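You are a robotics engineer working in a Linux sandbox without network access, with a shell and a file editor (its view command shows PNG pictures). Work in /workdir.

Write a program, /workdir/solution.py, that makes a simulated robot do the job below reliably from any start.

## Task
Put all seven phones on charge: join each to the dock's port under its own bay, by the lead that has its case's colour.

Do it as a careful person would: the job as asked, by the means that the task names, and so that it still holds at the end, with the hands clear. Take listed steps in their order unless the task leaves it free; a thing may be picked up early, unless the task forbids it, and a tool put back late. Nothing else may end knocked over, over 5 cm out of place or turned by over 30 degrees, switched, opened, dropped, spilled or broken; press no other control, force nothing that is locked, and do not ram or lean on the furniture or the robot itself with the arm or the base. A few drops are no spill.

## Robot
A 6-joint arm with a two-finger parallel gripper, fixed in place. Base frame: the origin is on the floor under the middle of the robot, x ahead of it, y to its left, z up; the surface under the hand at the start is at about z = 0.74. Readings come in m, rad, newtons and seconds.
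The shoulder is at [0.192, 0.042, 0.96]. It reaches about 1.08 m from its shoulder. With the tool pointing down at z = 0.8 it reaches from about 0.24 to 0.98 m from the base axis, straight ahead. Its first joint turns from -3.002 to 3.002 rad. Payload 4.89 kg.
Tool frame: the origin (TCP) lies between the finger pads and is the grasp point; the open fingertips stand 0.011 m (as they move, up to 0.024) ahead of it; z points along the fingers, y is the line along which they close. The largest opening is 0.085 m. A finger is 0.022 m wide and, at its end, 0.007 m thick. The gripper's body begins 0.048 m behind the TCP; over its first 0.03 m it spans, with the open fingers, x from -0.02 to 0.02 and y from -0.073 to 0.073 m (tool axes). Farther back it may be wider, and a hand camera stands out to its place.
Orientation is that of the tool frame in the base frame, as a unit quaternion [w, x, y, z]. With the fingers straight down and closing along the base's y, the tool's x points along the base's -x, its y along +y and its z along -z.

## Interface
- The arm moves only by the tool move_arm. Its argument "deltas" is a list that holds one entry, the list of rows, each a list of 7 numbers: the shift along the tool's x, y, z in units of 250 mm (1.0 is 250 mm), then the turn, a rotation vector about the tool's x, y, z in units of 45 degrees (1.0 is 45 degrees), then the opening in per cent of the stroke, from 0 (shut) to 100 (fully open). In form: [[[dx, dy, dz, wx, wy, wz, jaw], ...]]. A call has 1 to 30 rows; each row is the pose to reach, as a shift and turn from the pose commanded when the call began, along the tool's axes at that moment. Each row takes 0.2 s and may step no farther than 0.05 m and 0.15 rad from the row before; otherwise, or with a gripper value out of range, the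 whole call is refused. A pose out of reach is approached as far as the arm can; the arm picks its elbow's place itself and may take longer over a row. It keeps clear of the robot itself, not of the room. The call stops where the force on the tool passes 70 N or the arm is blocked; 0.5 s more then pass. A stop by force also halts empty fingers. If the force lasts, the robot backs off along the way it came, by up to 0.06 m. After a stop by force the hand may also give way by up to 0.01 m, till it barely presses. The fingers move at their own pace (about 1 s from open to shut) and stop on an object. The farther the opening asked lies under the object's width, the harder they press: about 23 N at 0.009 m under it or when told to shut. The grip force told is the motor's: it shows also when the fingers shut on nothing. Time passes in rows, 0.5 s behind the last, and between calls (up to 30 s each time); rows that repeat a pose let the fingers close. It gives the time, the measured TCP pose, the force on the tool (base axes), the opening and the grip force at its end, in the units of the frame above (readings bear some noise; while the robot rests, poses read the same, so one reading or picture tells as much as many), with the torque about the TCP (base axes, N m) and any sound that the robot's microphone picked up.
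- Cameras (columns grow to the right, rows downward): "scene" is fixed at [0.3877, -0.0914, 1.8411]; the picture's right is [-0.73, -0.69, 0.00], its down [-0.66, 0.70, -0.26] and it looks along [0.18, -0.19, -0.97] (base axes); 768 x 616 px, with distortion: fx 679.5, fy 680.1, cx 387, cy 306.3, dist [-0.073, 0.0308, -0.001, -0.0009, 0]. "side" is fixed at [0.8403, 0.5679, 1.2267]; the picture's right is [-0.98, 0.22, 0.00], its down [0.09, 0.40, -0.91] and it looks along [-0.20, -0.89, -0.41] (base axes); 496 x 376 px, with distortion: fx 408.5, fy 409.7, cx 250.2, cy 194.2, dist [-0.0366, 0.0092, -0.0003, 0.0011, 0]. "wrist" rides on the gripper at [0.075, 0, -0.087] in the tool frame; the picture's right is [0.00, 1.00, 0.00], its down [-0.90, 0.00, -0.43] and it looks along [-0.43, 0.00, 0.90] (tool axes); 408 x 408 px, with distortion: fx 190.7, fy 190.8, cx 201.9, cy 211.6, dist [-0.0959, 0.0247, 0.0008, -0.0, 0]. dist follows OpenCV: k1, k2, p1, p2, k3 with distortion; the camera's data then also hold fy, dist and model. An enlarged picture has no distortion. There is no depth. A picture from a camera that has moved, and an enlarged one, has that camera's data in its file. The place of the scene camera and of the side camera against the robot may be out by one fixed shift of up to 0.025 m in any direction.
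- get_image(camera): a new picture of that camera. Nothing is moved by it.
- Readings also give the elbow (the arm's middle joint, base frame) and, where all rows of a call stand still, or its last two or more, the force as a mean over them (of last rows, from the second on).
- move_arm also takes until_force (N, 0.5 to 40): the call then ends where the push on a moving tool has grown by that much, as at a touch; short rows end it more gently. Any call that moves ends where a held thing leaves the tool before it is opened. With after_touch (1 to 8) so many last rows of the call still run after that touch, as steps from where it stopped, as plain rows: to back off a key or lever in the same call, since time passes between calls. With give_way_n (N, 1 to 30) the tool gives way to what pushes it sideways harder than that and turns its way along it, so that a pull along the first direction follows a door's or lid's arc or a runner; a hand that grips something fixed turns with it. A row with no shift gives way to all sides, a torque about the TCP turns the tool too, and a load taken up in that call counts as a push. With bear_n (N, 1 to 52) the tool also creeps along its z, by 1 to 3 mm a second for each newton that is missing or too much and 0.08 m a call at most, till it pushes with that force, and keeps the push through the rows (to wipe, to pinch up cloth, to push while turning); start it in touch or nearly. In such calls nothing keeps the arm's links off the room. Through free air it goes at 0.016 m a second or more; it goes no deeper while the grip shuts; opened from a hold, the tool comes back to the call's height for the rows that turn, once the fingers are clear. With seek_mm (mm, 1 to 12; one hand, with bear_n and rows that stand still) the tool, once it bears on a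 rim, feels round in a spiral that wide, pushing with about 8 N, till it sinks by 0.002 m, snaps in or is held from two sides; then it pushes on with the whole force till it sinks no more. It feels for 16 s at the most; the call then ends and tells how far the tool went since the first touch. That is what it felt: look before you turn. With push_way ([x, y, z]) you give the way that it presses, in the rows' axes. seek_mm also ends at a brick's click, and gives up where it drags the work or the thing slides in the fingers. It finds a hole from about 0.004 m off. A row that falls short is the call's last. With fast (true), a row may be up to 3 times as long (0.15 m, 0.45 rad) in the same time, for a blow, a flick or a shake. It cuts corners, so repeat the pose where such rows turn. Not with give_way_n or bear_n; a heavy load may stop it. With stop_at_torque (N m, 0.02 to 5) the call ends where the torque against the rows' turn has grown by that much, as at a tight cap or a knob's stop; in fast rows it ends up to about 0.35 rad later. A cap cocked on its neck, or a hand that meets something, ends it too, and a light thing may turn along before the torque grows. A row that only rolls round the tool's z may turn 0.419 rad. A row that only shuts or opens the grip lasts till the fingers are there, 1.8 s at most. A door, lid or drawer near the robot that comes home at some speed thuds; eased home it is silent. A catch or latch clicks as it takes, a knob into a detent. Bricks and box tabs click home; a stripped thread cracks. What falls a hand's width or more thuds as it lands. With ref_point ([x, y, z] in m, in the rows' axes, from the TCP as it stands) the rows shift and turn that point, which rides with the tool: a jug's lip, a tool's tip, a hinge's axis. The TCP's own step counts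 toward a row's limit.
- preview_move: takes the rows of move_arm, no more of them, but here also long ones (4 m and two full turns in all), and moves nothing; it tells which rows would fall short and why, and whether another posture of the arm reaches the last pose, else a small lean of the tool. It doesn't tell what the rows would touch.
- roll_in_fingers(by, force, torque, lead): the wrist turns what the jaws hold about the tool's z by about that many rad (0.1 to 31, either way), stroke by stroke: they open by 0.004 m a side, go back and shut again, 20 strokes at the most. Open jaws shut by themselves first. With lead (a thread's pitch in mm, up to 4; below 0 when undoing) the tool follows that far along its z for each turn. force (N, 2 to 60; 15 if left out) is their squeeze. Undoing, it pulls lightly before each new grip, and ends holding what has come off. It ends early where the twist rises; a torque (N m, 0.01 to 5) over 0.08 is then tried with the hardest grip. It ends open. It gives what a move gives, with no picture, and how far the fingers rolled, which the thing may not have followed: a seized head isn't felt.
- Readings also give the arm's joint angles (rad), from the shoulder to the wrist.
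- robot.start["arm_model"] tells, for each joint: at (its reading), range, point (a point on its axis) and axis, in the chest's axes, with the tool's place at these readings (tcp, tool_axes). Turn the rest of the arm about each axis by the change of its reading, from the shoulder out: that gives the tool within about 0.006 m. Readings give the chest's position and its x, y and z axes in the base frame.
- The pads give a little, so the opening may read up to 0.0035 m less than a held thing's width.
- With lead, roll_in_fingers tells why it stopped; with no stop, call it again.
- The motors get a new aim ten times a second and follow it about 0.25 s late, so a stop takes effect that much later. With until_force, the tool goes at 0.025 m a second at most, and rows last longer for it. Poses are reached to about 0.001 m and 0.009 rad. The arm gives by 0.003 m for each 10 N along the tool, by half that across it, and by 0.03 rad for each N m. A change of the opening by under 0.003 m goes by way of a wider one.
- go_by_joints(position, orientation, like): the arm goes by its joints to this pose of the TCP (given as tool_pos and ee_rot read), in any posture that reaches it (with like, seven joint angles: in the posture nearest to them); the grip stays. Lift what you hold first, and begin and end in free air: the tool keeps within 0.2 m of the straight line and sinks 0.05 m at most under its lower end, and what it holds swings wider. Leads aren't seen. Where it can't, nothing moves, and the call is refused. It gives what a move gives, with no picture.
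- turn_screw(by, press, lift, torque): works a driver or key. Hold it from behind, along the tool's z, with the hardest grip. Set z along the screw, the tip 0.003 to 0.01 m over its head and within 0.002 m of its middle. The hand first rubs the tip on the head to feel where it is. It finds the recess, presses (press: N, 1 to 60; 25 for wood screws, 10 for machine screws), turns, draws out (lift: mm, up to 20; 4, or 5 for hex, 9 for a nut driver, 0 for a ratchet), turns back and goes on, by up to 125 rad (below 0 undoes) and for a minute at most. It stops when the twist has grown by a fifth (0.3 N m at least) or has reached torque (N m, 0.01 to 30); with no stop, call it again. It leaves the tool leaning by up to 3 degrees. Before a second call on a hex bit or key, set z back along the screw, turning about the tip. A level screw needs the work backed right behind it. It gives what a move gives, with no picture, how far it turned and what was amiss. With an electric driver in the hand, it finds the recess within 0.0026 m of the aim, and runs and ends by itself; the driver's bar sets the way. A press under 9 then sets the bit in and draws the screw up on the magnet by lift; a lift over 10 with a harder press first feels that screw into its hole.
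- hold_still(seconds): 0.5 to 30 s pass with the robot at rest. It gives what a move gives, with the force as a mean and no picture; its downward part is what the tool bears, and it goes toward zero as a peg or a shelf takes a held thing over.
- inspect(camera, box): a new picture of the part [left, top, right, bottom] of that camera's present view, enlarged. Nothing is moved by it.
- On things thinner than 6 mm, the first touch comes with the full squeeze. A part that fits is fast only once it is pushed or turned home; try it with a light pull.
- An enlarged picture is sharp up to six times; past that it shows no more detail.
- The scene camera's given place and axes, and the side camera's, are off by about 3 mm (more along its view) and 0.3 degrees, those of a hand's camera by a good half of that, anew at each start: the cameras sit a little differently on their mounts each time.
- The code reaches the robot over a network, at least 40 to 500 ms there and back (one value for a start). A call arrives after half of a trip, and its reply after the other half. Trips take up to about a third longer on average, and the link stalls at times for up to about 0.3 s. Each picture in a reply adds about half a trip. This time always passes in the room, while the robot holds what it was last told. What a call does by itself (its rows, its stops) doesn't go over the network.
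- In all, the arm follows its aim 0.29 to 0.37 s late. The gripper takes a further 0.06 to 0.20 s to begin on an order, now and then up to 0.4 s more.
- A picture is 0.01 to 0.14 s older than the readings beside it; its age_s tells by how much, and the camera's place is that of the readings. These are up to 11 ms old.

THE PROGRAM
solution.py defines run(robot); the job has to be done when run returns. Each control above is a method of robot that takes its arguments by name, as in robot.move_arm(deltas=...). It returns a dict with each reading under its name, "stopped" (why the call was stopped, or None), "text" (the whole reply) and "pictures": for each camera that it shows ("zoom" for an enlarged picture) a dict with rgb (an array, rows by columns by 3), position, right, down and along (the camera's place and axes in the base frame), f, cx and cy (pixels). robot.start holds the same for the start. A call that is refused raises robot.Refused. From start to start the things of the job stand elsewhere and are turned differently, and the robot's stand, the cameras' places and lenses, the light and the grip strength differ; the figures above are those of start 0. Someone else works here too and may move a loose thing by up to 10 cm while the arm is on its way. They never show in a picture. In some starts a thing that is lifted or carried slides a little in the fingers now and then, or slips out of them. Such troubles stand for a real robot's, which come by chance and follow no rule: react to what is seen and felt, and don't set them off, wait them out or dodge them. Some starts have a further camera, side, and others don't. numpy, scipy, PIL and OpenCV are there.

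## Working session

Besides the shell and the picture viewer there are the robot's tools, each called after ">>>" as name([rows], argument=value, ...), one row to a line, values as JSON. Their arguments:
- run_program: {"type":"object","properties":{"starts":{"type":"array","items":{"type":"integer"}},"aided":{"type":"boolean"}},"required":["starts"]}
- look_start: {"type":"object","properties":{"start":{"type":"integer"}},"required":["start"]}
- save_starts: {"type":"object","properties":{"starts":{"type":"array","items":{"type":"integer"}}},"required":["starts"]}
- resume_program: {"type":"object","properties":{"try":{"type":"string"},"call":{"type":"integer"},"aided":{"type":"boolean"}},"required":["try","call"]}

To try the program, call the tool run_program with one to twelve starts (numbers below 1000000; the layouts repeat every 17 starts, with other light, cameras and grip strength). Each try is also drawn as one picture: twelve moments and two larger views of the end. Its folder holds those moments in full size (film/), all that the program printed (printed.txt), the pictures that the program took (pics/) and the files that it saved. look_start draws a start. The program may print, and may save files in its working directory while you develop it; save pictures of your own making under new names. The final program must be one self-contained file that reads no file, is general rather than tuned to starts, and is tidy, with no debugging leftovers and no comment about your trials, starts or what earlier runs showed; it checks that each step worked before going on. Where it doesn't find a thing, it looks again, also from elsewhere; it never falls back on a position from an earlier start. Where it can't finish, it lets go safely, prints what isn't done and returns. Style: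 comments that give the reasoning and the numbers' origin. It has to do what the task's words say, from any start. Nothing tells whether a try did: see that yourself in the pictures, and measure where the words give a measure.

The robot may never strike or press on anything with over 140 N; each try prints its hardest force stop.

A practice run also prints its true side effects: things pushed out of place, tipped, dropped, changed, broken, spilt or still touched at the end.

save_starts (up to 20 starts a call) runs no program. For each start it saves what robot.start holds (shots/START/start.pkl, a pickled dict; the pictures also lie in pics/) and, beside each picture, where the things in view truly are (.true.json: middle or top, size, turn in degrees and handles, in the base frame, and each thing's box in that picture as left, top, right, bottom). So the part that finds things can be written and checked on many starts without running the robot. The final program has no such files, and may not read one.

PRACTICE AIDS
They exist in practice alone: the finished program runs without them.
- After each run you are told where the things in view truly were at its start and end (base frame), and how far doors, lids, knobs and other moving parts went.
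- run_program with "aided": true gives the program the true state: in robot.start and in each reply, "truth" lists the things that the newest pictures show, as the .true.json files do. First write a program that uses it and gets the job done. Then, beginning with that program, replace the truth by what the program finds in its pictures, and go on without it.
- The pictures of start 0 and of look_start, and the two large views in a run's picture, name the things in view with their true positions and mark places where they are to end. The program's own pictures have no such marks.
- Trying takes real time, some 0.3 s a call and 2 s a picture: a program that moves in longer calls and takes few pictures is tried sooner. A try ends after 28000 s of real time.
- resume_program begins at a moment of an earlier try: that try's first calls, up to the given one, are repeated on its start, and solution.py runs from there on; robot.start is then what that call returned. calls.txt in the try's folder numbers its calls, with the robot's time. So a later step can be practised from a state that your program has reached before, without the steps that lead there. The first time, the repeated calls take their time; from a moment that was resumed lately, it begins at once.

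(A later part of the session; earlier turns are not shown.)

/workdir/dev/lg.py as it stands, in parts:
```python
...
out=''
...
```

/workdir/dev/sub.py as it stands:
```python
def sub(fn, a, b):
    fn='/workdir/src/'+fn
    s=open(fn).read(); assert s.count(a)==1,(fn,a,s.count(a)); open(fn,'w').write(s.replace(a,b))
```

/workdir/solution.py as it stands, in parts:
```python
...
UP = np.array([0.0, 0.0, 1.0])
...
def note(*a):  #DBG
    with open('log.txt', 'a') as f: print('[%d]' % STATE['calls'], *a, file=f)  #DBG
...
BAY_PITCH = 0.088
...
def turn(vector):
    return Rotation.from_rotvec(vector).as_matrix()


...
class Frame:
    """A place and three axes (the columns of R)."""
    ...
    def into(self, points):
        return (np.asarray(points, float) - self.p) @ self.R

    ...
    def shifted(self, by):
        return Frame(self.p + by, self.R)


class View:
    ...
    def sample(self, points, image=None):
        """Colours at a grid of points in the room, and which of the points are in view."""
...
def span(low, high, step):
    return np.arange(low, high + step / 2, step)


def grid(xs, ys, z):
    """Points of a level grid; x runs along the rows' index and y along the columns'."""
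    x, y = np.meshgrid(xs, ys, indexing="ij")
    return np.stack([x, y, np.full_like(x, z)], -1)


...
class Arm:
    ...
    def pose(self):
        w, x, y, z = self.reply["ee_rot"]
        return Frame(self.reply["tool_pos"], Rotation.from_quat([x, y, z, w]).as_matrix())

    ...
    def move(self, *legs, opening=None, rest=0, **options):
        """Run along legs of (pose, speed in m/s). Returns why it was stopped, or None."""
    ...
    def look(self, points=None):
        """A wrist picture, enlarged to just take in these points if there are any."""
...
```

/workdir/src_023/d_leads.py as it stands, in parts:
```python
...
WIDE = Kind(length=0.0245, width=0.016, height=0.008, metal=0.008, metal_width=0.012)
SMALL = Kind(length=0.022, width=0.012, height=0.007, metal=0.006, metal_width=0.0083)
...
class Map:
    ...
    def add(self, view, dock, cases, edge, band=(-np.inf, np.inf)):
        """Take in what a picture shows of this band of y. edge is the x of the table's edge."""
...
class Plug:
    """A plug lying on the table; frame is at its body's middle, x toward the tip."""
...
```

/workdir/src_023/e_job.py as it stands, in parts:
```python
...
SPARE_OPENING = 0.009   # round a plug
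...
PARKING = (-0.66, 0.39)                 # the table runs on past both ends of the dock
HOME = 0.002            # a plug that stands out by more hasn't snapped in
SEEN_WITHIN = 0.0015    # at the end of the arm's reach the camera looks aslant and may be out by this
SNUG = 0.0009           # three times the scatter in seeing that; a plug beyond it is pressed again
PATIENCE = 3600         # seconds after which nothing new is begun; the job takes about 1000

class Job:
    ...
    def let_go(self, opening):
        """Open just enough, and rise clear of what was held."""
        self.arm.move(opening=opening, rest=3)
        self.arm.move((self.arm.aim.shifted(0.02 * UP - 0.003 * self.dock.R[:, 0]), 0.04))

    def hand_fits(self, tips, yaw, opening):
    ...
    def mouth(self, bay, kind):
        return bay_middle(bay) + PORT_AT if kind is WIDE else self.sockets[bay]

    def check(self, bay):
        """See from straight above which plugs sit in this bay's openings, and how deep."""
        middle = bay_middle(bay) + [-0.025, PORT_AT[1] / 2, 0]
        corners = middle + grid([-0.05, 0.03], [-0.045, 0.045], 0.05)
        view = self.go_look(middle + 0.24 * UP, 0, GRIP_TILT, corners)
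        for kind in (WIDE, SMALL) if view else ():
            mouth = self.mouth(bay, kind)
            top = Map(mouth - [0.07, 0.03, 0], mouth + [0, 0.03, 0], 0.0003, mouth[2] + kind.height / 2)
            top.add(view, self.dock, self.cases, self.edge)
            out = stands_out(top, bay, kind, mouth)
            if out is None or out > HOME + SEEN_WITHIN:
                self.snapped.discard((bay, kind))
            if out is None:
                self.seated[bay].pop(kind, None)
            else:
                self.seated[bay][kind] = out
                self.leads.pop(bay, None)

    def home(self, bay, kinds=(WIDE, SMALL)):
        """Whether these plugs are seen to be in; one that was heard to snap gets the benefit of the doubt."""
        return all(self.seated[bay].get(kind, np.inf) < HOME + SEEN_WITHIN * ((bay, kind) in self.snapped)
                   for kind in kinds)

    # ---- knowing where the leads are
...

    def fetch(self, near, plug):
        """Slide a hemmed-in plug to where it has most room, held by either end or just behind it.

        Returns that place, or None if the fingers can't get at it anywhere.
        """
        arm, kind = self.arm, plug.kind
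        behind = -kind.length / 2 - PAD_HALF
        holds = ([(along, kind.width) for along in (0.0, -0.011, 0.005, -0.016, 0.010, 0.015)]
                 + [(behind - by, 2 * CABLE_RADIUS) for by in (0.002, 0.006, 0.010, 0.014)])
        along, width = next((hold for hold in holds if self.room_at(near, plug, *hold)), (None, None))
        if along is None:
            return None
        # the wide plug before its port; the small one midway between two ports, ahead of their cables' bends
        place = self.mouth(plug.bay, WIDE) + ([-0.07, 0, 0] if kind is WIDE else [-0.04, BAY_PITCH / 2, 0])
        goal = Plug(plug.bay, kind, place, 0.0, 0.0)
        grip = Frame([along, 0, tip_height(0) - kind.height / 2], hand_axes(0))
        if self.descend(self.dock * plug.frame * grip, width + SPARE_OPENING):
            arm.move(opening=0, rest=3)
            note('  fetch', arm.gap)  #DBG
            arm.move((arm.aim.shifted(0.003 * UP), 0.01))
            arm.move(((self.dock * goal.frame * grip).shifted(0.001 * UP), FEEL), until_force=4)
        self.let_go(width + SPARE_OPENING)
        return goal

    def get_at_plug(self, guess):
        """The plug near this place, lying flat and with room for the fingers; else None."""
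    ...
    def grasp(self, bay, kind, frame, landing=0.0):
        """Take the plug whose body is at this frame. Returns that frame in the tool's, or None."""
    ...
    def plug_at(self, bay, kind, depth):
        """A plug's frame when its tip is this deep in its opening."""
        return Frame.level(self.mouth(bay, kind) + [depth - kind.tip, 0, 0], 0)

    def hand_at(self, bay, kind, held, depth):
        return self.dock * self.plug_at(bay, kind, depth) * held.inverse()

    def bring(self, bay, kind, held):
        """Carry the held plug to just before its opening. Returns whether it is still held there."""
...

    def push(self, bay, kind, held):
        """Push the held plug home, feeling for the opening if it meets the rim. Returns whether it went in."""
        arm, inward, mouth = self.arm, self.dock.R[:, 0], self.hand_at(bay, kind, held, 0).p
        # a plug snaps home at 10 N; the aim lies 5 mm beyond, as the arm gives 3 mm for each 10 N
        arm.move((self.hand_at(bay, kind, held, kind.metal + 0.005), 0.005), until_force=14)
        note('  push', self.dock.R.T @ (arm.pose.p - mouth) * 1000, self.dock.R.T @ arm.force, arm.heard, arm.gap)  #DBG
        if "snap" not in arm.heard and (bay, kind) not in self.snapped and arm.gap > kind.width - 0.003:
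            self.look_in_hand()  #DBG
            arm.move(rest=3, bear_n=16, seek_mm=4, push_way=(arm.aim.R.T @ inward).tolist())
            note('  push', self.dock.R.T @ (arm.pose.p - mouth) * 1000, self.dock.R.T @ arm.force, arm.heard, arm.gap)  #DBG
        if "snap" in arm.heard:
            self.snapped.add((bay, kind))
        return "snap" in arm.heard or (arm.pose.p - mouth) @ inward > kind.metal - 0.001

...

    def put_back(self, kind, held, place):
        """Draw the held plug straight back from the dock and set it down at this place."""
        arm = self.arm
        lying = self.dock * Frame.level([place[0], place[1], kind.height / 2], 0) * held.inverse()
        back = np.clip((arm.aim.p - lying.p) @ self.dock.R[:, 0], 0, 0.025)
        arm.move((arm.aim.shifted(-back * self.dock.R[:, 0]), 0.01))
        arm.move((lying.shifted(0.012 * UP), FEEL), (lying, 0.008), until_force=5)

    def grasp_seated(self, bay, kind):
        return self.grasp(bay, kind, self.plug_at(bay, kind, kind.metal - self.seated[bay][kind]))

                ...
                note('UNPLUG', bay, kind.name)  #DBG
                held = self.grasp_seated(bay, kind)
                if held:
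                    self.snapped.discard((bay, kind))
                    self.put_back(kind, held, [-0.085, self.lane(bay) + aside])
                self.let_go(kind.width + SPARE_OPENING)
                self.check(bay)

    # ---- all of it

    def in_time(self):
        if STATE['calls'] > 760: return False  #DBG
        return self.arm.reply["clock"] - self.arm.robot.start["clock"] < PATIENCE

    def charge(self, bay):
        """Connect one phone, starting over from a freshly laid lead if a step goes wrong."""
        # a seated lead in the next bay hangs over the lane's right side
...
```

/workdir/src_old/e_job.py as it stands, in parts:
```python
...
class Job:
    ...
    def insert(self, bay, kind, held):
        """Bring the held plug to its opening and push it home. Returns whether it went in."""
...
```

```bash
cd /workdir && cat src/d_leads.py
```

```text
# ---------------------------------------------------------------- leads on the table

class Kind:
    """A plug's sizes, measured in enlarged pictures; places are from the body's middle."""

    def __init__(self, length, width, height, metal, metal_width):
        self.length, self.width, self.height = length, width, height
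        self.metal, self.metal_width = metal, metal_width
        self.tip = length / 2 + metal
        self.grip = length / 2 - 0.0055 - PAD_HALF      # the fingers stay 5.5 mm short of the dock


WIDE = Kind(length=0.0245, width=0.016, height=0.008, metal=0.008, metal_width=0.012)
SMALL = Kind(length=0.022, width=0.012, height=0.007, metal=0.006, metal_width=0.0083)
WIDE.name, SMALL.name = 'wide', 'small'  #DBG
CABLE_RADIUS = 0.0018
LEAD_LENGTH = 0.38      # cable and both bodies
TRACE_STEP = 0.004
TABLE, HIDDEN = -1, -2  # labels in a map; a lead has the number of its bay


def table_colour(colours):
    """The bare table is the commonest colour on it; it gives the light's cast and strength."""
    colours = colours.reshape(-1, 3)
    for share in (60, 80):
        off = np.linalg.norm(colours - np.median(colours, 0), axis=1)
        colours = colours[off <= np.percentile(off, share)]
    return np.maximum(np.median(colours, 0), 1)


def chroma(ratio):
    """Hue and its strength as a complex number, from a colour divided by the table's."""
    return ratio @ np.exp(2j * np.pi / 3 * np.arange(3)).astype(np.complex64)


def case_colours(view, dock):
    """Each phone's case against the table's colour, read along the rim's front and sides."""
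    table, seen = view.sample(dock.out(grid(span(-0.2, -0.04, 0.004), span(-0.3, 0.3, 0.004), 0)))
    table = table_colour(table[seen])
    inset = PHONE_HALF - PHONE_RIM / 2
    rim = np.vstack([grid([SOCKET_AT[0] + PHONE_RIM / 2], span(-0.025, 0.025, 0.001), DOCK_HEIGHT)[0],
                     grid(span(0.015, 0.05, 0.001), [-inset, inset], DOCK_HEIGHT).reshape(-1, 3)])
    # the rim is only two pixels wide here, so it is sought where the outline is brightest
    offsets = grid(span(-0.006, 0.006, 0.001), span(-0.006, 0.006, 0.001), 0).reshape(-1, 1, 3)
    outlines = [view.sample(dock.out(rim + offsets + bay_middle(bay)))[0] for bay in range(BAYS)]
    return np.array([np.median(colours[colours.max(-1).mean(1).argmax()], 0) for colours in outlines]) / table


def behind_dock(eye, points):
    """Which points the dock hides from an eye, all in the dock's frame."""
    low = np.array([-0.005, -DOCK_HALF - 0.003, -1])
    high = np.array([DOCK_DEPTH, DOCK_HALF + 0.003, DOCK_HEIGHT + 0.002])
    way = eye - points + 1e-9
    a, b = (low - points) / way, (high - points) / way
    return np.maximum(np.minimum(a, b).max(-1), 0) < np.maximum(a, b).min(-1)


class Map:
    """A level plane in the dock's frame, seen from above: which lead shows where, and how fully."""

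    def __init__(self, low, high, step, height=0.005):
        self.low, self.step = np.array(low[:2], float), step
        self.points = grid(span(low[0], high[0], step), span(low[1], high[1], step), height)
        shape = self.points.shape[:2]
        self.label, self.cover = np.full(shape, HIDDEN), np.zeros(shape, np.float32)
        self.shade = np.zeros(shape, np.float32)

    def part(self, band):
        return np.s_[:, slice(*np.searchsorted(self.points[0, :, 1], band))]

    def forget(self, band):
        self.label[self.part(band)] = HIDDEN

    def add(self, view, dock, cases, edge, band=(-np.inf, np.inf)):
        """Take in what a picture shows of this band of y. edge is the x of the table's edge."""
        part = self.part(band)
        points = self.points[part]
        rgb, seen = view.sample(dock.out(points))
        seen &= ~behind_dock(dock.into(view.camera.p), points)
        down = view.camera.into(dock.out(points))
        seen &= down[..., 1] < 0.13 * down[..., 2]       # lower down are the fingers
        on_table = seen & (points[..., 0] > edge)
        if on_table.sum() < 100:
            return
        table = table_colour(rgb[on_table][::7])
        ratio = rgb / table
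        hue, case_hue = chroma(ratio), chroma(cases)
        # Shadows and the table's grain: the median over 6 cm, which no plug fills.
        coarse = max(1, int(0.004 / self.step))
        bare = on_table & (points[..., 0] > edge + 0.004) & (abs(hue) < 0.2)
        unknown = ndimage.binary_dilation(~bare[::coarse, ::coarse])        # with the cables' shadows
        nearest = ndimage.distance_transform_edt(unknown, return_distances=False, return_indices=True)
        level = ratio.mean(-1)[::coarse, ::coarse][tuple(nearest)]
        level = cv2.medianBlur(np.clip(level * 100, 0, 255).astype(np.uint8), 15) / np.float32(100)
        level = np.maximum(cv2.resize(level, seen.shape[::-1]), 0.75)
        bright = ratio.mean(-1) / level
        # A coloured lead is known by its hue, which shade and blurred edges leave alone;
        # a case with no hue to speak of is known by being brighter than the table.
        plain = abs(case_hue) < 0.2 * cases.mean(-1)
        apart = abs(np.angle(hue[..., None] * case_hue.conj()))
        apart[..., plain] = np.pi
        label = apart.argmin(-1)

        def narrow(amount):
            """Drop what is broader than a plug, or past the edge than a cable: glare, or the floor."""
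            amount = np.maximum(amount * seen, 0).astype(np.float32)
            return np.where(on_table, *[cv2.morphologyEx(amount, cv2.MORPH_TOPHAT, np.ones((n, n), np.uint8))
                                        for n in (int(0.03 / self.step) | 1, int(0.008 / self.step) | 1)])

        cover = narrow(abs(hue) / level) / abs(case_hue)[label] * (apart.min(-1) < 0.6)
        # Pictures clip at 255: white then reads less than it is, and in glare it can't be told at all.
        glare = level * table.mean() > 238
        for bay in np.flatnonzero(plain):
            pale = narrow(np.where(rgb.mean(-1) > 248, 1, (bright - 1) / (cases[bay].mean() - 1)))
            pale *= (abs(hue) < 0.28 * ratio.mean(-1)) & ~glare
            label[pale > cover] = bay
            cover = np.maximum(cover, pale)
        label[cover < 0.4] = TABLE
        self.shade[part][seen] = np.log(ratio.mean(-1) + 0.1)[seen]
        seen &= ~(glare & (label == TABLE))
        self.label[part][seen], self.cover[part][seen] = label[seen], np.minimum(cover, 1)[seen]

    def front_edge(self):
        """The x of the table's edge: the sharpest change of shade that runs all along the dock."""
        xs, shade = self.points[:, 0, 0], blur(self.shade, 1)
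        seen = ndimage.binary_erosion(self.shade != 0, iterations=3)
        change = np.ma.median(np.ma.array(abs(np.gradient(shade, axis=0)), mask=~seen), axis=1).filled(0)
        return xs[(change * (xs < -0.2) * (seen.sum(1) > 100)).argmax()]

    def at(self, image, points, order=1, outside=0.0):
        index = (np.asarray(points)[..., :2] - self.low) / self.step
        return ndimage.map_coordinates(image, np.moveaxis(index, -1, 0), order=order, cval=outside)

    def evidence(self, bay):
        """1 where this lead shows, -1 on bare table, and about 0 where it may lie hidden."""
        own = np.where(self.label == bay, np.clip(4 * self.cover - 1.8, -0.2, 1), -0.3)
        return np.where(self.label == TABLE, -1.0, own).astype(np.float32)


class Plug:
    """A plug lying on the table; frame is at its body's middle, x toward the tip."""

    def __init__(self, bay, kind, place, yaw, score):
        self.bay, self.kind, self.score = bay, kind, score
        self.frame = Frame.level([place[0], place[1], kind.height / 2], yaw)
        self.landing = 0.0      # how far ahead of their grip the fingers find room to come down


def plug_pattern(kind, step):
    """Points round a plug and weights that sum to 1 where the evidence is as a plug would give."""
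    x, y = [a.ravel() for a in np.meshgrid(span(-0.026, 0.018, step), span(-0.013, 0.013, step))]
    outside = np.maximum(abs(x) - kind.length / 2, abs(y) - kind.width / 2 - 0.0002)
    tail = x < -kind.length / 2
    # the metal mirrors whatever is near, often the body, so it doesn't count
    metal = (x > 0) & (abs(y) < kind.metal_width / 2 + 0.0005)
    weights = (0.45 * share(outside < 0) + 0.2 * share(tail & (abs(y) < CABLE_RADIUS))
               - 0.35 * share((outside > 0) & (outside < 0.004) & ~metal & ~(tail & (abs(y) < 0.003))))
    used = weights != 0
    return np.stack([x, y], -1)[used], weights[used]


def share(mask):
    return mask / mask.sum()


def find_plug(table, bay, kind, place, reach):
    """Where near this place a plug of this kind and colour fits best; None if nothing is like one."""
    evidence = blur(table.evidence(bay), 0.0005 / table.step)
    solid = blur((table.label == bay).astype(np.float32), 0.004 / table.step) > 0.5
    solid &= np.linalg.norm((table.points - place)[..., :2], axis=-1) < reach
    stride = round(0.002 / table.step)
    middles = table.points[::stride, ::stride][solid[::stride, ::stride]][:, :2]
    if not len(middles):
        return None

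    def scores(pattern, places, yaw):
        points, weights = pattern
        points = places[..., None, :] + points @ turn(yaw * UP)[:2, :2].T
        return table.at(evidence, points, outside=-0.3) @ weights

    rough, fine = plug_pattern(kind, 0.002), plug_pattern(kind, 0.0005)
    yaws = np.radians(np.arange(0, 360, 12))
    rough_scores = np.array([scores(rough, middles, yaw) for yaw in yaws])
    plugs = []
    while len(plugs) < 3 and rough_scores.max() > 0.3:
        a, k = np.unravel_index(rough_scores.argmax(), rough_scores.shape)
        first = np.r_[middles[k], yaws[a]]
        simplex = first + np.vstack([np.zeros(3), np.diag([0.001, 0.001, 0.08])])
        fit = minimize(lambda q: -scores(fine, q[:2], q[2]), first, method="Nelder-Mead",
                       options=dict(initial_simplex=simplex, xatol=1e-3, fatol=2e-4))
        plugs.append(Plug(bay, kind, fit.x[:2], fit.x[2], -fit.fun))
        rough_scores[:, np.linalg.norm(middles - middles[k], axis=1) < 0.011] = -1
    return max(plugs, key=lambda plug: plug.score, default=None)


def trace_cable(table, evidence, start, yaw, behind=None):
    """Follow a lead from a point, also across places where others hide it: (score, points)."""
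    bends = np.radians(span(-24, 24, 6))     # the tightest loops have a radius of 1 cm
    paths = np.array(start, float)[None, None] if behind is None else behind[None]
    first = paths.shape[1]
    yaws, sums = np.array([yaw]), np.zeros(1)
    best = (0.0, paths[0])
    for count in range(first, int(1.08 * LEAD_LENGTH / TRACE_STEP)):
        new_yaws = (yaws[:, None] + bends).ravel()
        parent = np.repeat(np.arange(len(yaws)), len(bends))
        ends = paths[parent, -1] + TRACE_STEP * np.stack([np.cos(new_yaws), np.sin(new_yaws)], -1)
        gain = table.at(evidence, ends, outside=-0.3) - 2.5 * np.tile(bends, len(yaws)) ** 2
        if count > 10:      # never back along the part already followed
            gain -= 1.1 * (abs(paths[parent, :-10] - ends[:, None]).max(-1).min(1) < 0.0025)
        new_sums = sums[parent] + gain
        order = np.argsort(-new_sums)
        # keep the best of each cluster of like endings, so that real alternatives survive
        cells = np.round(ends[order] / 0.001) @ [1e6, 1e3] + np.round(new_yaws[order] / 0.2)
        kept = order[np.sort(np.unique(cells, return_index=True)[1])[:30]]
        paths = np.concatenate([paths[parent[kept]], ends[kept, None]], 1)
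        yaws, sums = new_yaws[kept], new_sums[kept]
        if sums[0] > best[0]:
            best = (sums[0], paths[0])
        if sums[0] < best[0] - 9:
            break
    return best


class Lead:
    """A lead as the map shows it: its path from plug to plug, a point every millimetre."""

    def __init__(self, table, bay, points):
        self.bay = bay
        along = np.arange(len(points)) * TRACE_STEP
        fine = span(0, along[-1], 0.001)
        self.path = ndimage.gaussian_filter1d(np.stack([np.interp(fine, along, c) for c in points.T], -1),
                                              2, axis=0, mode="nearest")
        self.whole = abs(along[-1] - LEAD_LENGTH) < 0.03
        self.labels = table.at(table.label, self.path, order=0, outside=HIDDEN)
        # The path is to start at the wide plug. That fills 0.78 of a 6 mm blur, the small one 0.64
        # and a cable 0.24; what other leads hide counts half.
        own, leads = [blur(mask.astype(np.float32), 0.006 / table.step)
                      for mask in (table.label == bay, table.label >= 0)]
        filled = own / (1 - 0.5 * (leads - own))
        ends = [table.at(filled, end).max() for end in (self.path[:20], self.path[-20:])]
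        if ends[0] < ends[1]:
            self.path, self.labels = self.path[::-1], self.labels[::-1]
        # of a trace that breaks off, the lead's middle may lie beyond the end
        self.broken = not self.whole and (min(ends) < 0.52 or len(fine) < 250)
        self.middle = round(500 * LEAD_LENGTH) if self.broken else len(fine) // 2

    def end(self, kind):
        """Roughly where this plug lies."""
        path = self.path if kind is WIDE else self.path[::-1]
        way = path[8] - path[min(45, len(path) - 1)]
        return Plug(self.bay, kind, path[11], np.arctan2(way[1], way[0]), 0.0)

    @property
    def sides(self):
        """The range of y that it takes up."""
        return self.path[:, 1].min(), self.path[:, 1].max()

    def under(self, other):
        """How surely the other lead would come along if this one were lifted by its middle.

        It counts the millimetres that the other hides. Those near the middle count most: farther
        out the other slides off, which decides between two leads that each lie once on top.
        """
        hidden = np.flatnonzero((cdist(self.path, other.path).min(1) < 0.004) & (self.labels == other.bay))
        return (0.3 + 2 * np.exp(-abs(hidden - self.middle) / 40)).sum() * (len(hidden) > 1)

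    def standing(self):
        """Where its bend may stand on edge: (place, heading of the cable), or None.

        From above such a bend is a hairpin; it ends the trace, or shows under half its width.
        """
        if self.broken:
            i = max(len(self.path) - 21, 0)
            return self.path[i], self.yaw_at(i)
        near = np.arange(self.middle - 65, self.middle + 16)
        widths = np.linalg.norm(self.path[near] - self.path[near + 50], axis=1)
        i = near[widths.argmin()]
        return ((self.path[i] + self.path[i + 50]) / 2, self.yaw_at(i)) if widths.min() < 0.019 else None

    def yaw_at(self, i):
        way = self.path[min(i + 8, len(self.path) - 1)] - self.path[max(i - 8, 0)]
        return np.arctan2(way[1], way[0])

    def centred(self, i):
        """The middle of the curved piece that the finger pads would cover at this point."""
        return (self.path[i] + self.path[[max(i - 11, 0), min(i + 11, len(self.path) - 1)]].mean(0)) / 2


def find_lead(table, bay, edge):
    """The longest cable of this colour, followed both ways from places where it shows well."""
    own = (table.label == bay).astype(np.float32)
    evidence = blur(table.evidence(bay), 0.0008 / table.step)
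    # a cable fills about a third of the wider blur; plugs and glare fill more, specks less
    wide = blur(own, 0.004 / table.step)
    cable = (evidence > 0.6) & (wide > 0.25) & (wide < 0.5)
    seeds = table.points[cable & (table.points[..., 0] > edge + 0.02)][:, :2]
    yaws = np.radians(np.arange(0, 180, 6))
    lines = span(-0.012, 0.012, 0.002)[:, None, None] * np.stack([np.cos(yaws), np.sin(yaws)], -1)
    seeds = seeds[::max(1, len(seeds) // 300)]
    straight = table.at(evidence, seeds[:, None, None] + lines).mean(1)
    best = (8.0, None)
    for _ in range(4):
        if not len(seeds) or straight.max() < 0.5:
            break
        k, a = np.unravel_index(straight.argmax(), straight.shape)
        score, half = trace_cable(table, evidence, seeds[k], yaws[a])
        more, path = trace_cable(table, evidence, None, yaws[a] + np.pi, half[::-1])
        score += more + 15 * sum(table.at(wide, end).max() > 0.6 for end in (path[:6], path[-6:]))
        if score > best[0]:
            best = (score, path)
        straight[np.linalg.norm(seeds[:, None] - path, axis=-1).min(1) < 0.012] = -1
    return None if best[1] is None else Lead(table, bay, best[1])


def stands_out(top, bay, kind, mouth):
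    """By how much a plug at this opening falls short of being home; None if there is no plug.

    top is a map of the plane of the plug's upper face. Only the body's back half is matched,
    since the dock may hide its front.
    """
    points, weights = plug_pattern(kind, 0.0005)
    back = points[:, 0] < 0.003
    offsets = grid(span(-0.011, 0.004, 0.0002), span(-0.002, 0.002, 0.0004), 0)[..., :2]
    places = mouth[:2] - [kind.length / 2, 0] + offsets[:, :, None] + points[back]
    evidence = blur(top.evidence(bay), 0.0005 / top.step)
    scores = top.at(evidence, places) @ weights[back] / abs(weights[back]).sum()
    best = np.unravel_index(scores.argmax(), scores.shape)
    note('  seat', bay, kind.name, round(scores.max(), 2), offsets[best] * 1000)  #DBG
    # a seated plug scores about 0.9, and its body lies 1.3 mm into the opening's frame
    return 0.0013 - offsets[best][0] if scores.max() > 0.55 else None
```

```bash
cd /workdir && sed -n 280,422p src/e_job.py
```

```text
            place = np.array([*lead.centred(i), tip_height(0)])
            if not self.hand_fits(place, lead.yaw_at(i), PINCH_OPENING):
                continue
            # Either way round grips alike; take the one that keeps the wrist off its stop,
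            # both here and laid down, when the cable runs from right to left through the fingers.
            for half_turn in sorted((0, np.pi), key=lambda half_turn: max(
                    abs(wrist_turn(self.dock.out(place), self.dock.yaw + yaw + half_turn))
                    for yaw in (lead.yaw_at(i), np.pi / 2))):
                if self.arm.reaches(self.dock * Frame(place, hand_axes(lead.yaw_at(i) + half_turn))):
                    yield i, half_turn

    def pinch(self, lead, i, yaw):
        """Take the cable at this point of its path. Returns whether just one cable is held."""
        arm, near = self.arm, self.close_up(lead.path[i], yaw, 0)
        shifts = grid(span(-0.012, 0.012, 0.0006), span(-0.012, 0.012, 0.0006), 0).reshape(-1, 3)[:, :2]
        piece = lead.path[max(i - 24, 0):i + 25]
        fits = near.at(blur(near.evidence(lead.bay), 2.5), piece + shifts[:, None]).mean(1)
        # a straight piece fits all along itself, so the least shift wins
        best = (fits - 10 * np.linalg.norm(shifts, axis=1)).argmax()
        note('  cable', i - lead.middle, fits[best].round(2), shifts[best] * 1000)  #DBG
        if fits[best] < 0:
            return False
        place = lead.centred(i) + shifts[best]
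        # A second cable between the fingers would fill a sixth of that room or more. If it is a
        # seated one, it would come along with its phone.
        between = grid(span(-PAD_HALF, PAD_HALF, 0.001), span(-0.007, 0.007, 0.001), 0)
        labels = near.at(near.label, Frame.level([*place, 0], yaw).out(between), order=0, outside=HIDDEN)
        if ((labels >= 0) & (labels != lead.bay)).mean() > 0.02: note('    > foreign', ((labels >= 0) & (labels != lead.bay)).mean())  #DBG
        if ((labels >= 0) & (labels != lead.bay)).mean() > 0.1:
            return False
        # a bend that overhangs the table droops; the fingers can follow once both are past the edge
        sink = 0.012 if place[0] < self.edge - 0.025 else 0
        grip = Frame([*place, tip_height(0) - sink], hand_axes(yaw))
        if not self.descend(self.dock * grip, PINCH_OPENING):
            return False
        arm.move(opening=0, rest=3)
        note('  pinch', arm.gap)  #DBG
        return 0.001 < arm.gap < 0.005

    def laying_path(self, y, hang, yaw):
        """From hanging with its tips at the table to lying flat: the hand swings round the tips.

        A lead laid on this arc stays straight, and its plugs tip over onto their flat sides.
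        The arc ends 4 cm up: lower down, the twist in the pinched bend spreads the plugs apart.
        """
        # past the dock's ends there is room to keep farther from the table's edge
        x = HANG_X + (0.035 if abs(y) > DOCK_HALF + 0.09 else 0)
        run = min(hang, x - self.edge - 0.02)
        low = tip_height(0) + 0.003
        return [self.dock * Frame([x - run * np.cos(a), y, low + hang * np.sin(a)], hand_axes(yaw))
                for a in np.radians(span(12, 90, 6.5))[::-1]]

    def places_for(self, lead, bay):
        """Where this lead may be laid while that bay is worked on, the best first."""
        if lead.bay == bay and not self.in_lane(self.lane(bay), lead):
            return [self.lane(bay)]
        waiting = [b for b in range(BAYS) if not self.seated[b] and b != lead.bay]

        def covers(y, b):
            return -LANE_RIGHT - 0.06 < y - self.lane(b) < LANE_LEFT + 0.055

        def cost(y):
            """About how many further moves this place would cause."""
            return (sum(0.6 + (other.bay < lead.bay) for other in self.in_lane(y, lead))
                    + any(covers(y, b) for b in waiting if b < lead.bay) + 0.5 * abs(y - self.lane(lead.bay)))

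        taken = [bay] + [b for b in range(BAYS) if self.seated[b]]
        return sorted((y for y in span(*PARKING, 0.01) if not any(covers(y, b) for b in taken)), key=cost)

    def brush(self, place, yaw):
        """Lay a standing bend flat, by passing the shut fingers over it and down beyond it."""
        arm, yaw = self.arm, wrap(2 * yaw) / 2
        across = np.array([*place, tip_height(0)]) + np.outer([-0.035, 0.02, 0.055], heading(yaw + np.pi / 2))
        # the loop stands at least 35 mm high; a lying plug is 8 mm
        path = [self.dock * Frame(point + up * UP, hand_axes(yaw))
                for point, up in zip(across, (0.026, 0.022, 0.01))]
        note('BRUSH', place * 1000, round(np.degrees(yaw)))  #DBG
        if (all(self.hand_fits(point, yaw, 0) for point in across) and all(map(arm.reaches, path))
                and self.descend(path[0], PINCH_OPENING / 2)):
            arm.move(*[(pose, FEEL) for pose in path[1:]], until_force=5)

    def examine(self, lead):
        """A lead gripped off its middle gets a lasting kink, so first get to see all of it, lying flat."""
        self.examined.add(lead.bay)
        for x in (*OTHER_X, SURVEY_X):
            note('EXAMINE', lead.bay, x, len(lead.path), lead.middle)  #DBG
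            if x == SURVEY_X and lead.standing():
                self.brush(*lead.standing())
                self.survey(lead.sides)
            elif x != SURVEY_X and not lead.whole:
                self.survey(lead.sides, x=x)
            lead = self.leads.get(lead.bay, lead)

    def relay(self, lead, bay):
        """Lift a lead by its bend and lay it down pointing at the dock, wide plug on the right."""
        arm, dock = self.arm, self.dock
        self.examined.clear()
        i, half_turn = next(self.grips(lead), (None, None))
        if i is None:
            return self.survey()
        hang = LEAD_LENGTH / 2 + 0.001 * abs(i - lead.middle) + WIDE.metal      # of the longer side
        clear = 0.03 * UP
        for y in self.places_for(lead, bay):
            laying = self.laying_path(y - self.veer[lead.bay], hang, np.pi / 2 + half_turn)
            if arm.reaches(laying[0].shifted(clear)) and arm.reaches(laying[-1]):
                break
        note('RELAY', lead.bay, 'for', bay, 'from', lead.path[i] * 1000, 'to', round(y * 1000), 'under', [o.bay for o in self.on_top(lead)], len(lead.path), half_turn > 0)  #DBG
        if not self.pinch(lead, i, lead.yaw_at(i) + half_turn):
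            self.missed[lead.bay].append(lead.path[i])
            self.let_go(PINCH_OPENING)
            return self.survey()
        self.missed[lead.bay] = []
        # Rising on an arc toward the plugs peels the lead off the table without dragging it
        # through the others; the arc ends well short of the dock.
        start, ends = arm.aim, lead.path[[0, -1]].mean(0)
        over = dock.out([min(ends[0], -0.10), ends[1], tip_height(0) + hang])
        top = arm.nearest(Frame(over + clear, start.R)) or start.shifted(hang * UP + clear)
        way = top.p - start.p
        arc = [start.shifted(way * [1 - np.cos(a), 1 - np.cos(a), np.sin(a)])
               for a in np.radians(span(4, 90, 8.6))]
        before = laying[0].shifted(clear - 0.05 * dock.R[:, 0])
        stopped = (arm.move((arc[0], 0.04), *[(pose, CARRY) for pose in arc[1:]])
                   or arm.move((before, CARRY), (laying[0].shifted(clear), 0.07), rest=3)
                   or arm.move(*[(pose, 0.07) for pose in laying]))
        if stopped and arm.gap > 0.001:
            self.lower()
        self.let_go(PINCH_OPENING)
        if stopped:
            return self.survey()
        self.survey((y - 0.05, y + 0.05), lead.sides)
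        laid = self.leads.get(lead.bay)
        if laid and laid.whole and abs(i - lead.middle) < 8:
            wide, small = laid.path[[0, -1], 1] - y
            if wide < small and 0.012 < abs(wide + small) / 2 < 0.05:     # a sound lead lands within 8 mm
                self.veer[lead.bay] = np.clip(self.veer[lead.bay] + (wide + small) / 2, -0.03, 0.03)
        if lead.bay in self.leads:  #DBG
            l = self.leads[lead.bay]  #DBG
            note('  laid', *[(np.r_[(l.end(k).frame.p[:2] - [0, y]) * 1000, np.degrees(l.end(k).frame.yaw)]).round() for k in (WIDE, SMALL)], len(l.path), ((np.array(l.sides) - y) * 1000).round(), 'v%d' % (1000 * self.veer[l.bay]))  #DBG

    def lower(self):
        """Bring what is held down to the free table, so that it needn't be dropped."""
        arm = self.arm
        place = self.dock.into(arm.aim.p)
```

```bash
cd /workdir && cat dev/roll.py; cat dev/resume_head.py; cat dev/sub.py; cat src/y_debug.py src/z_stress.py; cat dev/lg.py; cat dev/sh.py
```

```text
import sys; sys.path.insert(0,'/workdir/dev')
from replay import *
st=pickle.load(open('/workdir/shots/1/start.pkl','rb'))
class R: start=st
coh=Arm(R).camera_on_hand
def inhand(r):
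    """(call, kind, tilt, view, plug frame) of the pictures taken with a plug in hand"""
    log=open(f'/workdir/runs/{r}/log.txt').read().split('\n')
    fit=[l for l in log if ' fit ' in l][-1]
    mount=np.array([float(x) for x in re.findall(r'-?\d+\.\d*',fit.split('[')[2])])/1000
    B=bycall(r); ev=[]
    for l in log:
        m=re.match(r'\[(\d+)\] (?:UN)?PLUG (\d) (\w+)',l)
        if m: kind=WIDE if m[3]=='wide' else SMALL; bay=int(m[2])
        m=re.match(r'\[(\d+)\] +grip (\S+) (\d+)',l)
        if m and float(m[2])>.01: ev.append((int(m[1]),bay,kind,np.radians(int(m[3]))))
    for c,f in B.items():
        e=[x for x in ev if 0<c-x[0]<=4]
        if not e: continue
        p=json.load(open(f[:-4]+'.json'))
        if p['position'][2]>0.93: continue
        _,bay,kind,tilt=e[-1]
        v=View(getpic(f),mount); hand=v.given*coh.inverse()
        grip=Frame([kind.grip-FINGER_TIP*np.sin(tilt),0,tip_height(tilt)-kind.height/2],hand_axes(0,tilt))
        yield c,bay,kind,v,hand*grip.inverse()
def est(view,plug,kind,curve=False):
    half=kind.width/2-0.0025
    face=grid(span(-kind.length/2-0.004,kind.tip+0.002,0.0002),span(-half,half,0.0002),kind.height/2)
    shade=np.log(view.rgb+10)
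    rolls=np.radians(span(-60,60,2))
    s=np.array([(np.diff(view.sample(plug.out(face@turn([a,0,0]).T),shade)[0].mean(1),axis=0)**2).sum() for a in rolls])
    return (rolls,s) if curve else rolls[s.argmax()]
if __name__=='__main__':
    for r in sys.argv[1:]:
        try: out=['%d:%d%s %d'%(c,b,k.name[0],round(np.degrees(est(v,p,k)))) for c,b,k,v,p in inhand(r)]
        except Exception as e: out=[]
        if out: print(r,' | '.join(out))

def patch_start(robot):
    st = dict(robot.start)
    st['pictures'] = dict(wrist=robot.get_image(camera='wrist')['pictures']['wrist'])
    st.setdefault('arm_model', {'at': [-0.19268, 0.02199, 0.0, 1.86035, 1.88234, 1.5708, -0.19268], 'range': [[-2.96706, 2.96706], [-1.65806, 1.95477], [0.0, 0.0], [0.03491, 2.86234], [-1.15192, 4.76475], [-2.96706, 2.96706], [-3.05433, 3.05433]], 'point': [[0.06, 0.0, 0.0], [0.0864, 0.1354, 0.0], [0.0864, 0.1354, 0.0], [0.0705, 0.0051, 0.4249], [0.4367, -0.0664, 0.3047], [0.4611, 0.0583, 0.3047], [0.5592, 0.0391, 0.2047]], 'axis': [[0.0, 0.0, 1.0], [0.1916, 0.9815, 0.0], [0.0, 0.0, 0.0], [0.1916, 0.9815, 0.0], [-0.1916, -0.9815, 0.0], [-0.9815, 0.1916, 0.0], [0.0, 0.0, -1.0]], 'slides': [False, False, False, False, False, False, False], 'tcp': [0.5592, 0.0391, 0.0627], 'tool_axes': [[-1.0, 0.0, 0.0], [0.0, 1.0, 0.0], [0.0, 0.0, -1.0]]})
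    robot.start = st
def sub(fn, a, b):
    fn='/workdir/src/'+fn
    s=open(fn).read(); assert s.count(a)==1,(fn,a,s.count(a)); open(fn,'w').write(s.replace(a,b))
PAL=np.array([[0,170,0],[255,140,0],[150,60,220],[255,255,255],[230,0,0],[40,90,255],[240,220,0],[30,30,30],[110,110,110]],np.uint8)  #DBG
def keep(m,plugs=(),lines=(),k=1,name='map'):  #DBG
    im=cv2.resize(PAL[m.label],None,fx=k,fy=k,interpolation=cv2.INTER_NEAREST)  #DBG
    def px(P): return np.round((((np.asarray(P)[...,:2]-m.low)/m.step+.5)*k-.5)[...,::-1]*16).astype(np.int32)  #DBG
    for p in plugs:  #DBG
        L,W=p.kind.length/2,p.kind.width/2  #DBG
        cv2.polylines(im,[px(p.frame.out([[-L,-W,0],[L,-W,0],[p.kind.tip,0,0],[L,W,0],[-L,W,0]]))],True,(0,255,255) if p.kind is WIDE else (255,0,255),1,cv2.LINE_AA,4)  #DBG
    for l in lines: cv2.polylines(im,[px(l)],False,(0,0,0),1,cv2.LINE_AA,4)  #DBG
    cv2.imwrite('%s_%03d.png'%(name,STATE['calls']),im[::-1,::-1,::-1])  #DBG
def stress(job): pass  #DBG
#!/usr/bin/env python3
# condensed log: lg.py run [from to]
import sys,re
r=sys.argv[1]; a,b=(int(sys.argv[2]),int(sys.argv[3])) if len(sys.argv)>2 else (0,10**6)
out=''
for l in open(f'/workdir/runs/{r}/log.txt'):
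    m=re.match(r'\[(\d+)\]',l)
    if m and not a<=int(m.group(1))<=b: continue
    l=l.rstrip().replace('np.float64','').replace('array','')
    l=re.sub(r'; the commanded pose[^|\[]*','',l).replace('stopped in row ','r')
    l=re.sub(r'-?\d+\.\d{5,}',lambda m:'%.2f'%float(m.group()),l)
    l=re.sub(r'\[[-\d. ]+\]',lambda m:m.group() if re.fullmatch(r'\[\d+\]',m.group()) else '['+' '.join(('%.1f'%float(x)).rstrip('0').rstrip('.') if abs(float(x))<20 else '%.0f'%float(x) for x in m.group()[1:-1].split())+']',l)
    l=re.sub(r'\s+',' ',l)
    if re.search('PLUG|RELAY|FINAL',l): out+='\n'
    else: l=re.sub(r'^\[\d+\] ','',l)
    if l.startswith("down") and abs(float(l.strip("]").split()[-1]))<1.5: continue
    if l.startswith("seat") and " -0." in l.split("[")[0]: continue
    if l.startswith("seat"): l=re.sub(r" \S+\]","]",l)
    if l.startswith("push") and "snap" in l: l="snap"
    out+=l.replace('seat ','s').replace('wide','W').replace('small','S')+'|'
print(out)
#!/usr/bin/env python3
# usage: sh.py cols size run:call,call+n run:call ...
import sys; sys.path[:0]=['/workdir/dev']
from util import *
cols,size=int(sys.argv[1]),int(sys.argv[2]); ims=[];lb=[]
for a in sys.argv[3:]:
    r,cs=a.split(':'); B=bycall(r); ns=np.array(list(B))
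    for c in cs.split(','):
        n=1
        if '+' in c: c,n=c.split('+'); n=int(n)
        k=int(np.argmax(ns>=int(c))) if (ns>=int(c)).any() else len(ns)-1
        for j in range(k,min(k+n,len(ns))):
            ims.append(cv2.imread(B[ns[j]])[:,:,::-1]); lb.append(f'{r.split("start")[1]}:{ns[j]}')
sheet(ims,'s',cols,(size,size),lb)
```

```bash
cd /workdir && cat > /tmp/edit1.py <<'EOF'
import sys; sys.path.insert(0,'/workdir/dev')
from sub import sub
sub('e_job.py','''HOME = 0.002            # a plug that stands out by more hasn't snapped in
SEEN_WITHIN = 0.0015    # at the end of the arm's reach the camera looks aslant and may be out by this
SNUG = 0.0009           # three times the scatter in seeing that; a plug beyond it is pressed again
''','''SNUG = 0.0009           # a plug that stands out by more is pressed again: three times the scatter in seeing it
PULLED = 0.0035         # the catch takes within 2 mm, and a slanted view may be out by 1.5 mm
''')
sub('e_job.py','''        self.arm.move((self.arm.aim.shifted(0.02 * UP - 0.003 * self.dock.R[:, 0]), 0.04))
''','''        self.arm.move((self.arm.aim.shifted(-0.02 * self.arm.aim.R[:, 2] - 0.002 * self.dock.R[:, 0]), 0.04))
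''')
sub('e_job.py','out > HOME + SEEN_WITHIN:','out > PULLED:')
sub('e_job.py','''        """Whether these plugs are seen to be in; one that was heard to snap gets the benefit of the doubt."""
        return all(self.seated[bay].get(kind, np.inf) < HOME + SEEN_WITHIN * ((bay, kind) in self.snapped)
                   for kind in kinds)
''','''        """Whether these plugs were heard to snap in, and have been seen in place ever since.

        The picture alone won't do: from above, a plug that droops by its tip looks seated.
        """
        return all((bay, kind) in self.snapped for kind in kinds)
''')
sub('e_job.py','''    def fetch(self, near, plug):
''','''    def roomy_place(self, bay, kind):
        """For the wide plug before its port; for the small one between two ports, ahead of the cables."""
        return self.mouth(bay, WIDE) + ([-0.07, 0, 0] if kind is WIDE else [-0.04, BAY_PITCH / 2, 0])

    def fetch(self, near, plug):
''')
sub('e_job.py','''        # the wide plug before its port; the small one midway between two ports, ahead of their cables' bends
        place = self.mouth(plug.bay, WIDE) + ([-0.07, 0, 0] if kind is WIDE else [-0.04, BAY_PITCH / 2, 0])
        goal = Plug(plug.bay, kind, place, 0.0, 0.0)
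''','''        goal = Plug(plug.bay, kind, self.roomy_place(plug.bay, kind), 0.0, 0.0)
''')
s=open('/workdir/src/e_job.py').read()
a=s.index('    def push(self, bay, kind, held):'); b=s.index('    def put_back(self')
s=s[:a]+'''    def thrust(self, bay, kind, held):
        """A plug snaps home at 10 N; the aim lies 5 mm beyond, as the arm gives 3 mm for each 10 N."""
        self.arm.move((self.hand_at(bay, kind, held, kind.metal + 0.005), 0.005), until_force=14)
        note('  push', self.dock.R.T @ (self.arm.pose.p - self.hand_at(bay, kind, held, 0).p) * 1000, self.dock.R.T @ self.arm.force, self.arm.heard, self.arm.gap)  #DBG

    def push(self, bay, kind, held):
        """Push the held plug home. Returns whether it snapped in.

        If it meets the rim, it may be rolled in the fingers, for a twisted cable keeps a plug from
        lying flat. Then the hand leans to set it level; last of all it feels round for the opening.
        """
        arm = self.arm

        def stuck():
            return "snap" not in arm.heard and arm.gap > kind.width - 0.003

        self.thrust(bay, kind, held)
        if stuck():
            view = arm.look(arm.pose.out(grid([-0.036, 0.022], [-0.02, 0.02], 0.02)))
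            roll = roll_of(view, arm.pose * held, kind)
            note('  roll', round(np.degrees(roll)))  #DBG
            if abs(roll) > 0.17:        # a flat plug reads within 0.07
                # it stood on one edge, 3.5 mm higher for each radian; the neighbours limit the lean
                most = 0.5 if kind is WIDE else 0.8
                rolled = held * Frame(0.0035 * abs(roll) * UP, turn([np.clip(roll, -most, most), 0, 0]))
                arm.move((self.hand_at(bay, kind, held, -0.008), 0.01))
                if arm.move((self.hand_at(bay, kind, rolled, -0.008), 0.01), until_force=5):
                    return False
                self.thrust(bay, kind, rolled)
        if stuck():
            arm.move(rest=3, bear_n=16, seek_mm=4, push_way=(arm.aim.R.T @ self.dock.R[:, 0]).tolist())
            note('  seek', self.dock.R.T @ (arm.pose.p - self.hand_at(bay, kind, held, 0).p) * 1000, self.dock.R.T @ arm.force, arm.heard, arm.gap)  #DBG
        if "snap" in arm.heard:
            self.snapped.add((bay, kind))
        return "snap" in arm.heard

    def look_in_hand(self):  #DBG
        return self.arm.look(self.arm.pose.out(grid([-0.036, 0.022], [-0.02, 0.02], 0.02)))  #DBG

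'''+s[b:]
a=s.index('    def grasp_seated(self'); b=s.index('    # ---- all of it')
s=s[:a]+'''    def release(self, bay, kind):
        """Let go of a plug and look at its opening. Returns where it would lie if it isn't in there."""
        self.let_go(kind.width + SPARE_OPENING)
        x, y, _ = self.dock.into(self.arm.pose.p)
        self.check(bay)
        return Plug(bay, kind, [min(x, -0.04), y], 0.0, 0.0)

    def grasp_seated(self, bay, kind, lower=0.0):
        seat = self.plug_at(bay, kind, kind.metal - self.seated[bay][kind])
        return self.grasp(bay, kind, seat.shifted(-lower * UP))

    def take_out(self, bay, kind):
        """Draw out the plug that is seen at this opening. Returns where it lies then."""
        note('UNPLUG', bay, kind.name)  #DBG
        self.snapped.discard((bay, kind))
        held = self.grasp_seated(bay, kind, lower=0.009)        # one that hangs by its tip droops 7 mm
        nothing_there = self.arm.gap < 0.005
        if held:
            self.put_back(kind, held, self.roomy_place(bay, kind))
        guess = self.release(bay, kind)
        if nothing_there:       # what shows from above lies on the table below
            self.seated[bay].pop(kind, None)
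        return guess

    def plug_in(self, guess):
        """Seat the plug that lies about here. Returns whether it is home."""
        bay, kind = guess.bay, guess.kind
        for _ in range(3):
            if kind in self.seated[bay]:        # it has slipped from the fingers part way in
                guess = self.take_out(bay, kind)
            note('PLUG', bay, kind.name, guess.frame.p[:2] * 1000)  #DBG
            plug = kind not in self.seated[bay] and self.get_at_plug(guess)
            if not plug:
                break
            held = self.grasp(bay, kind, plug.frame, plug.landing)
            went_in = held and self.bring(bay, kind, held) and self.push(bay, kind, held)
            if held and not went_in and self.arm.gap > 0.002:
                self.put_back(kind, held, plug.frame.p)
            guess = self.release(bay, kind)
            if self.home(bay, [kind]) and self.seated[bay].get(kind, 0) > SNUG:
                note('PRESS', bay, kind.name)  #DBG
                held = self.grasp_seated(bay, kind)
                if held:
                    self.thrust(bay, kind, held)
                guess = self.release(bay, kind)
            if self.home(bay, [kind]):
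                return True
        return False

    def unplug(self, bay):
        """Undo a half-done bay; the small plug goes first, as it stands in the hand's way to the wide one."""
        if SMALL in self.seated[bay]:
            self.take_out(bay, SMALL)
        if list(self.seated[bay]) == [WIDE]:
            self.take_out(bay, WIDE)

'''+s[b:]
open('/workdir/src/e_job.py','w').write(s)
open('/workdir/src/d_leads.py','a').write('''

def roll_of(view, frame, kind):
    """By how much a held plug is rolled about its axis, from the frame that it should have.

    The ends of its upper face stay sharp in a mean across the face only if the roll is the true one.
    """
    half = kind.width / 2 - 0.0025      # short of the rounded edges
    face = grid(span(-kind.length / 2 - 0.004, kind.tip + 0.002, 0.0002), span(-half, half, 0.0002),
                kind.height / 2)
    shade, rolls = np.log(view.rgb + 10), np.radians(span(-60, 60, 2))
    means = [view.sample(frame.out(face @ turn([roll, 0, 0]).T), shade)[0].mean(1) for roll in rolls]
    return rolls[(np.diff(means, axis=1) ** 2).sum((1, 2)).argmax()]
''')
EOF
python3 /tmp/edit1.py && ./build.sh && awk 'length>112 && !/#DBG/' solution.py; for r in 023_start267 023_start258 023_start264; do echo == $r; ls runs/$r | head -8 | tr '\n' ' '; done; python3 dev/lg.py 023_start267 225 300; python3 dev/lg.py 023_start258 195 235;  python3 dev/lg.py 023_start264 50 85
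```

```text
1558 solution.py
== 023_start267
calls.txt film film.png log.txt map_026.png map_040.png map_055.png map_069.png == 023_start258
calls.txt film film.png log.txt map_026.png map_038.png map_054.png map_066.png == 023_start264
calls.txt film film.png log.txt map_026.png map_040.png map_054.png map_121.png s3 W 0.87 [1.2]|s3 S 0.87 [1.6]|
[227] RELAY 4 for 4 from [-255 366] to -128 under [] 381 False|cable 0 0.79 [-1.2 0.6]|pinch 0.0027|laid [-89 -19 -4] [-111 54 -35] 385 [-19 81] v-4|
[241] RELAY 4 for 4 from [-255 -108] to -128 under [] 385 True|cable 0 0.81 [-0.6 -0]|pinch 0.003|laid [-87 -24 -3] [-110 34 -34] 385 [-29 60] v-4|
[253] PLUG 4 W [-87 -152]|plug 0.91 [(0.74)] [-89 -151] 0|room -4 0.0|grip 0.0162 5|snap|s4 W 0.91 [1.4]|
[264] PLUG 4 S [-79 -76]|plug 0.91 [(0.72)] [-82 -81] -30|room -6 0.0|grip 0.0128 5|push [0.4 0.6 -0.5] [-2.3 -0.3 -1.1] 0.0128|push [0.9 -0 -1.1] [-7.9 0.1 -0.5] 0.0117|s4 W 0.91 [1.4]|
[279] PLUG 4 S [-82 -81]|plug 0.91 [(0.71)] [-81 -81] -1|room -6 0.0|grip 0.0128 5|push [0.7 0.8 -0.5] [-2.5 -0.1 -0.9] 0.0124|push [5 -3.4 -1] [-8.5 0.1 0.3] 0.007|s4 W 0.91 [1.4]|
[294] PLUG 4 S [-81 -81]|plug 0.91 [(0.71)] [-81 -81] 2|room -6 0.0|grip 0.0125 5|
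plug 0.86 [(0.75)] [-95 -75] 3|room -4 0.0|grip 0.016 5|snap|s3 W 0.89 [1]|
[204] PLUG 3 S [-61 16.8]|plug 0.89 [(0.67)] [-57 28] 12|room -6 0.0|grip 0.0124 5|> r19: the held thing left the tool| | [0.5 0.3 0] []|push [9.4 0.1 1.3] [0.1 0.6 0] 0.0|s3 W 0.89 [1]|s3 S 0.86 [-1.8]|
[215] PLUG 3 S [-57 28]|grip 0.0 5|s3 W 0.89 [1.4]|s3 S 0.85 [-1]|
[222] PLUG 3 S [-57 28]|down [1.1 -0.4 2.1]|grip 0.0 5|s3 W 0.89 [1.2]|s3 S 0.83 [-0.6]|
[230] RELAY 6 for 4 from [-245 -275] to -500 under [] 381 True|cable 0 0.79 [-0 -0]|pinch 0.0026|
laid [-95 -28 6] [-93 36 -1] 381 [-35 36] v0|
[54] PLUG 0 W [-95 196]|plug 0.92 [(0.72)] [-95 196] 5|room -4 0.0|grip 0.0161 5|> r13: the held thing left the tool| | [0.3 0 -0.8] []|push [3.2 -0.9 -0.2] [0.2 0.2 -0.8] 0.0|s0 W 0.58 [-3.4]|
[65] PLUG 0 W [-95 196]|grip 0.0001 5|s0 W 0.58 [-3.8]|
[72] PLUG 0 W [-95 196]|down [0 1.1 1.7]|grip 0.0 5|s0 W 0.58 [-3.6]|
[79] UNPLUG 0 W|down [0.2 0.2 1.8]|grip 0.0 5|
```

```bash
cd /workdir && ls runs | tail -12; ls dev; ls runs/024* ; cat runs/024*/printed.txt | head -20
```

```text
023_start265
023_start267
023_start269
023_start270
023_start271
024_start267
025_start267
026_start267
027_start267
028_start267
029_start264
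030_start264
cl.sh
clasp.py
docks.pkl
ends.py
exlib.py
lg.py
mp.py
odd.py
replay.py
resume_head.py
roll.py
sh.py
sub.py
t_case.py
t_dock.py
t_dock2.py
t_fit.py
t_lead.py
t_leads.py
t_map.py
t_map2.py
t_map3.py
t_plug.py
util.py
vis.py
z_collect.py
z_stress_drop.py
calls.txt
film
film.png
pics
printed.txt
solution.py
[0.5181, -0.3827, 0.9939] 332.9 clock: 332.9
tool_pos: [0.5181, -0.3827, 0.9939]
ee_rot: [0.0, 0.866, 0.501, -0.001]
ft_force: [-0.5, -0.5, 0.3]
moment: [0.01, 0.04, -0.03]
finger_gap: 0.001
grasp_force: 35.3
joint angles: [-0.922, 0.269, 0.0, 1.649, 1.92, 1.573, 1.171]
elbow: [0.1358, -0.0832, 1.3706]
joints allow a turn about th
```

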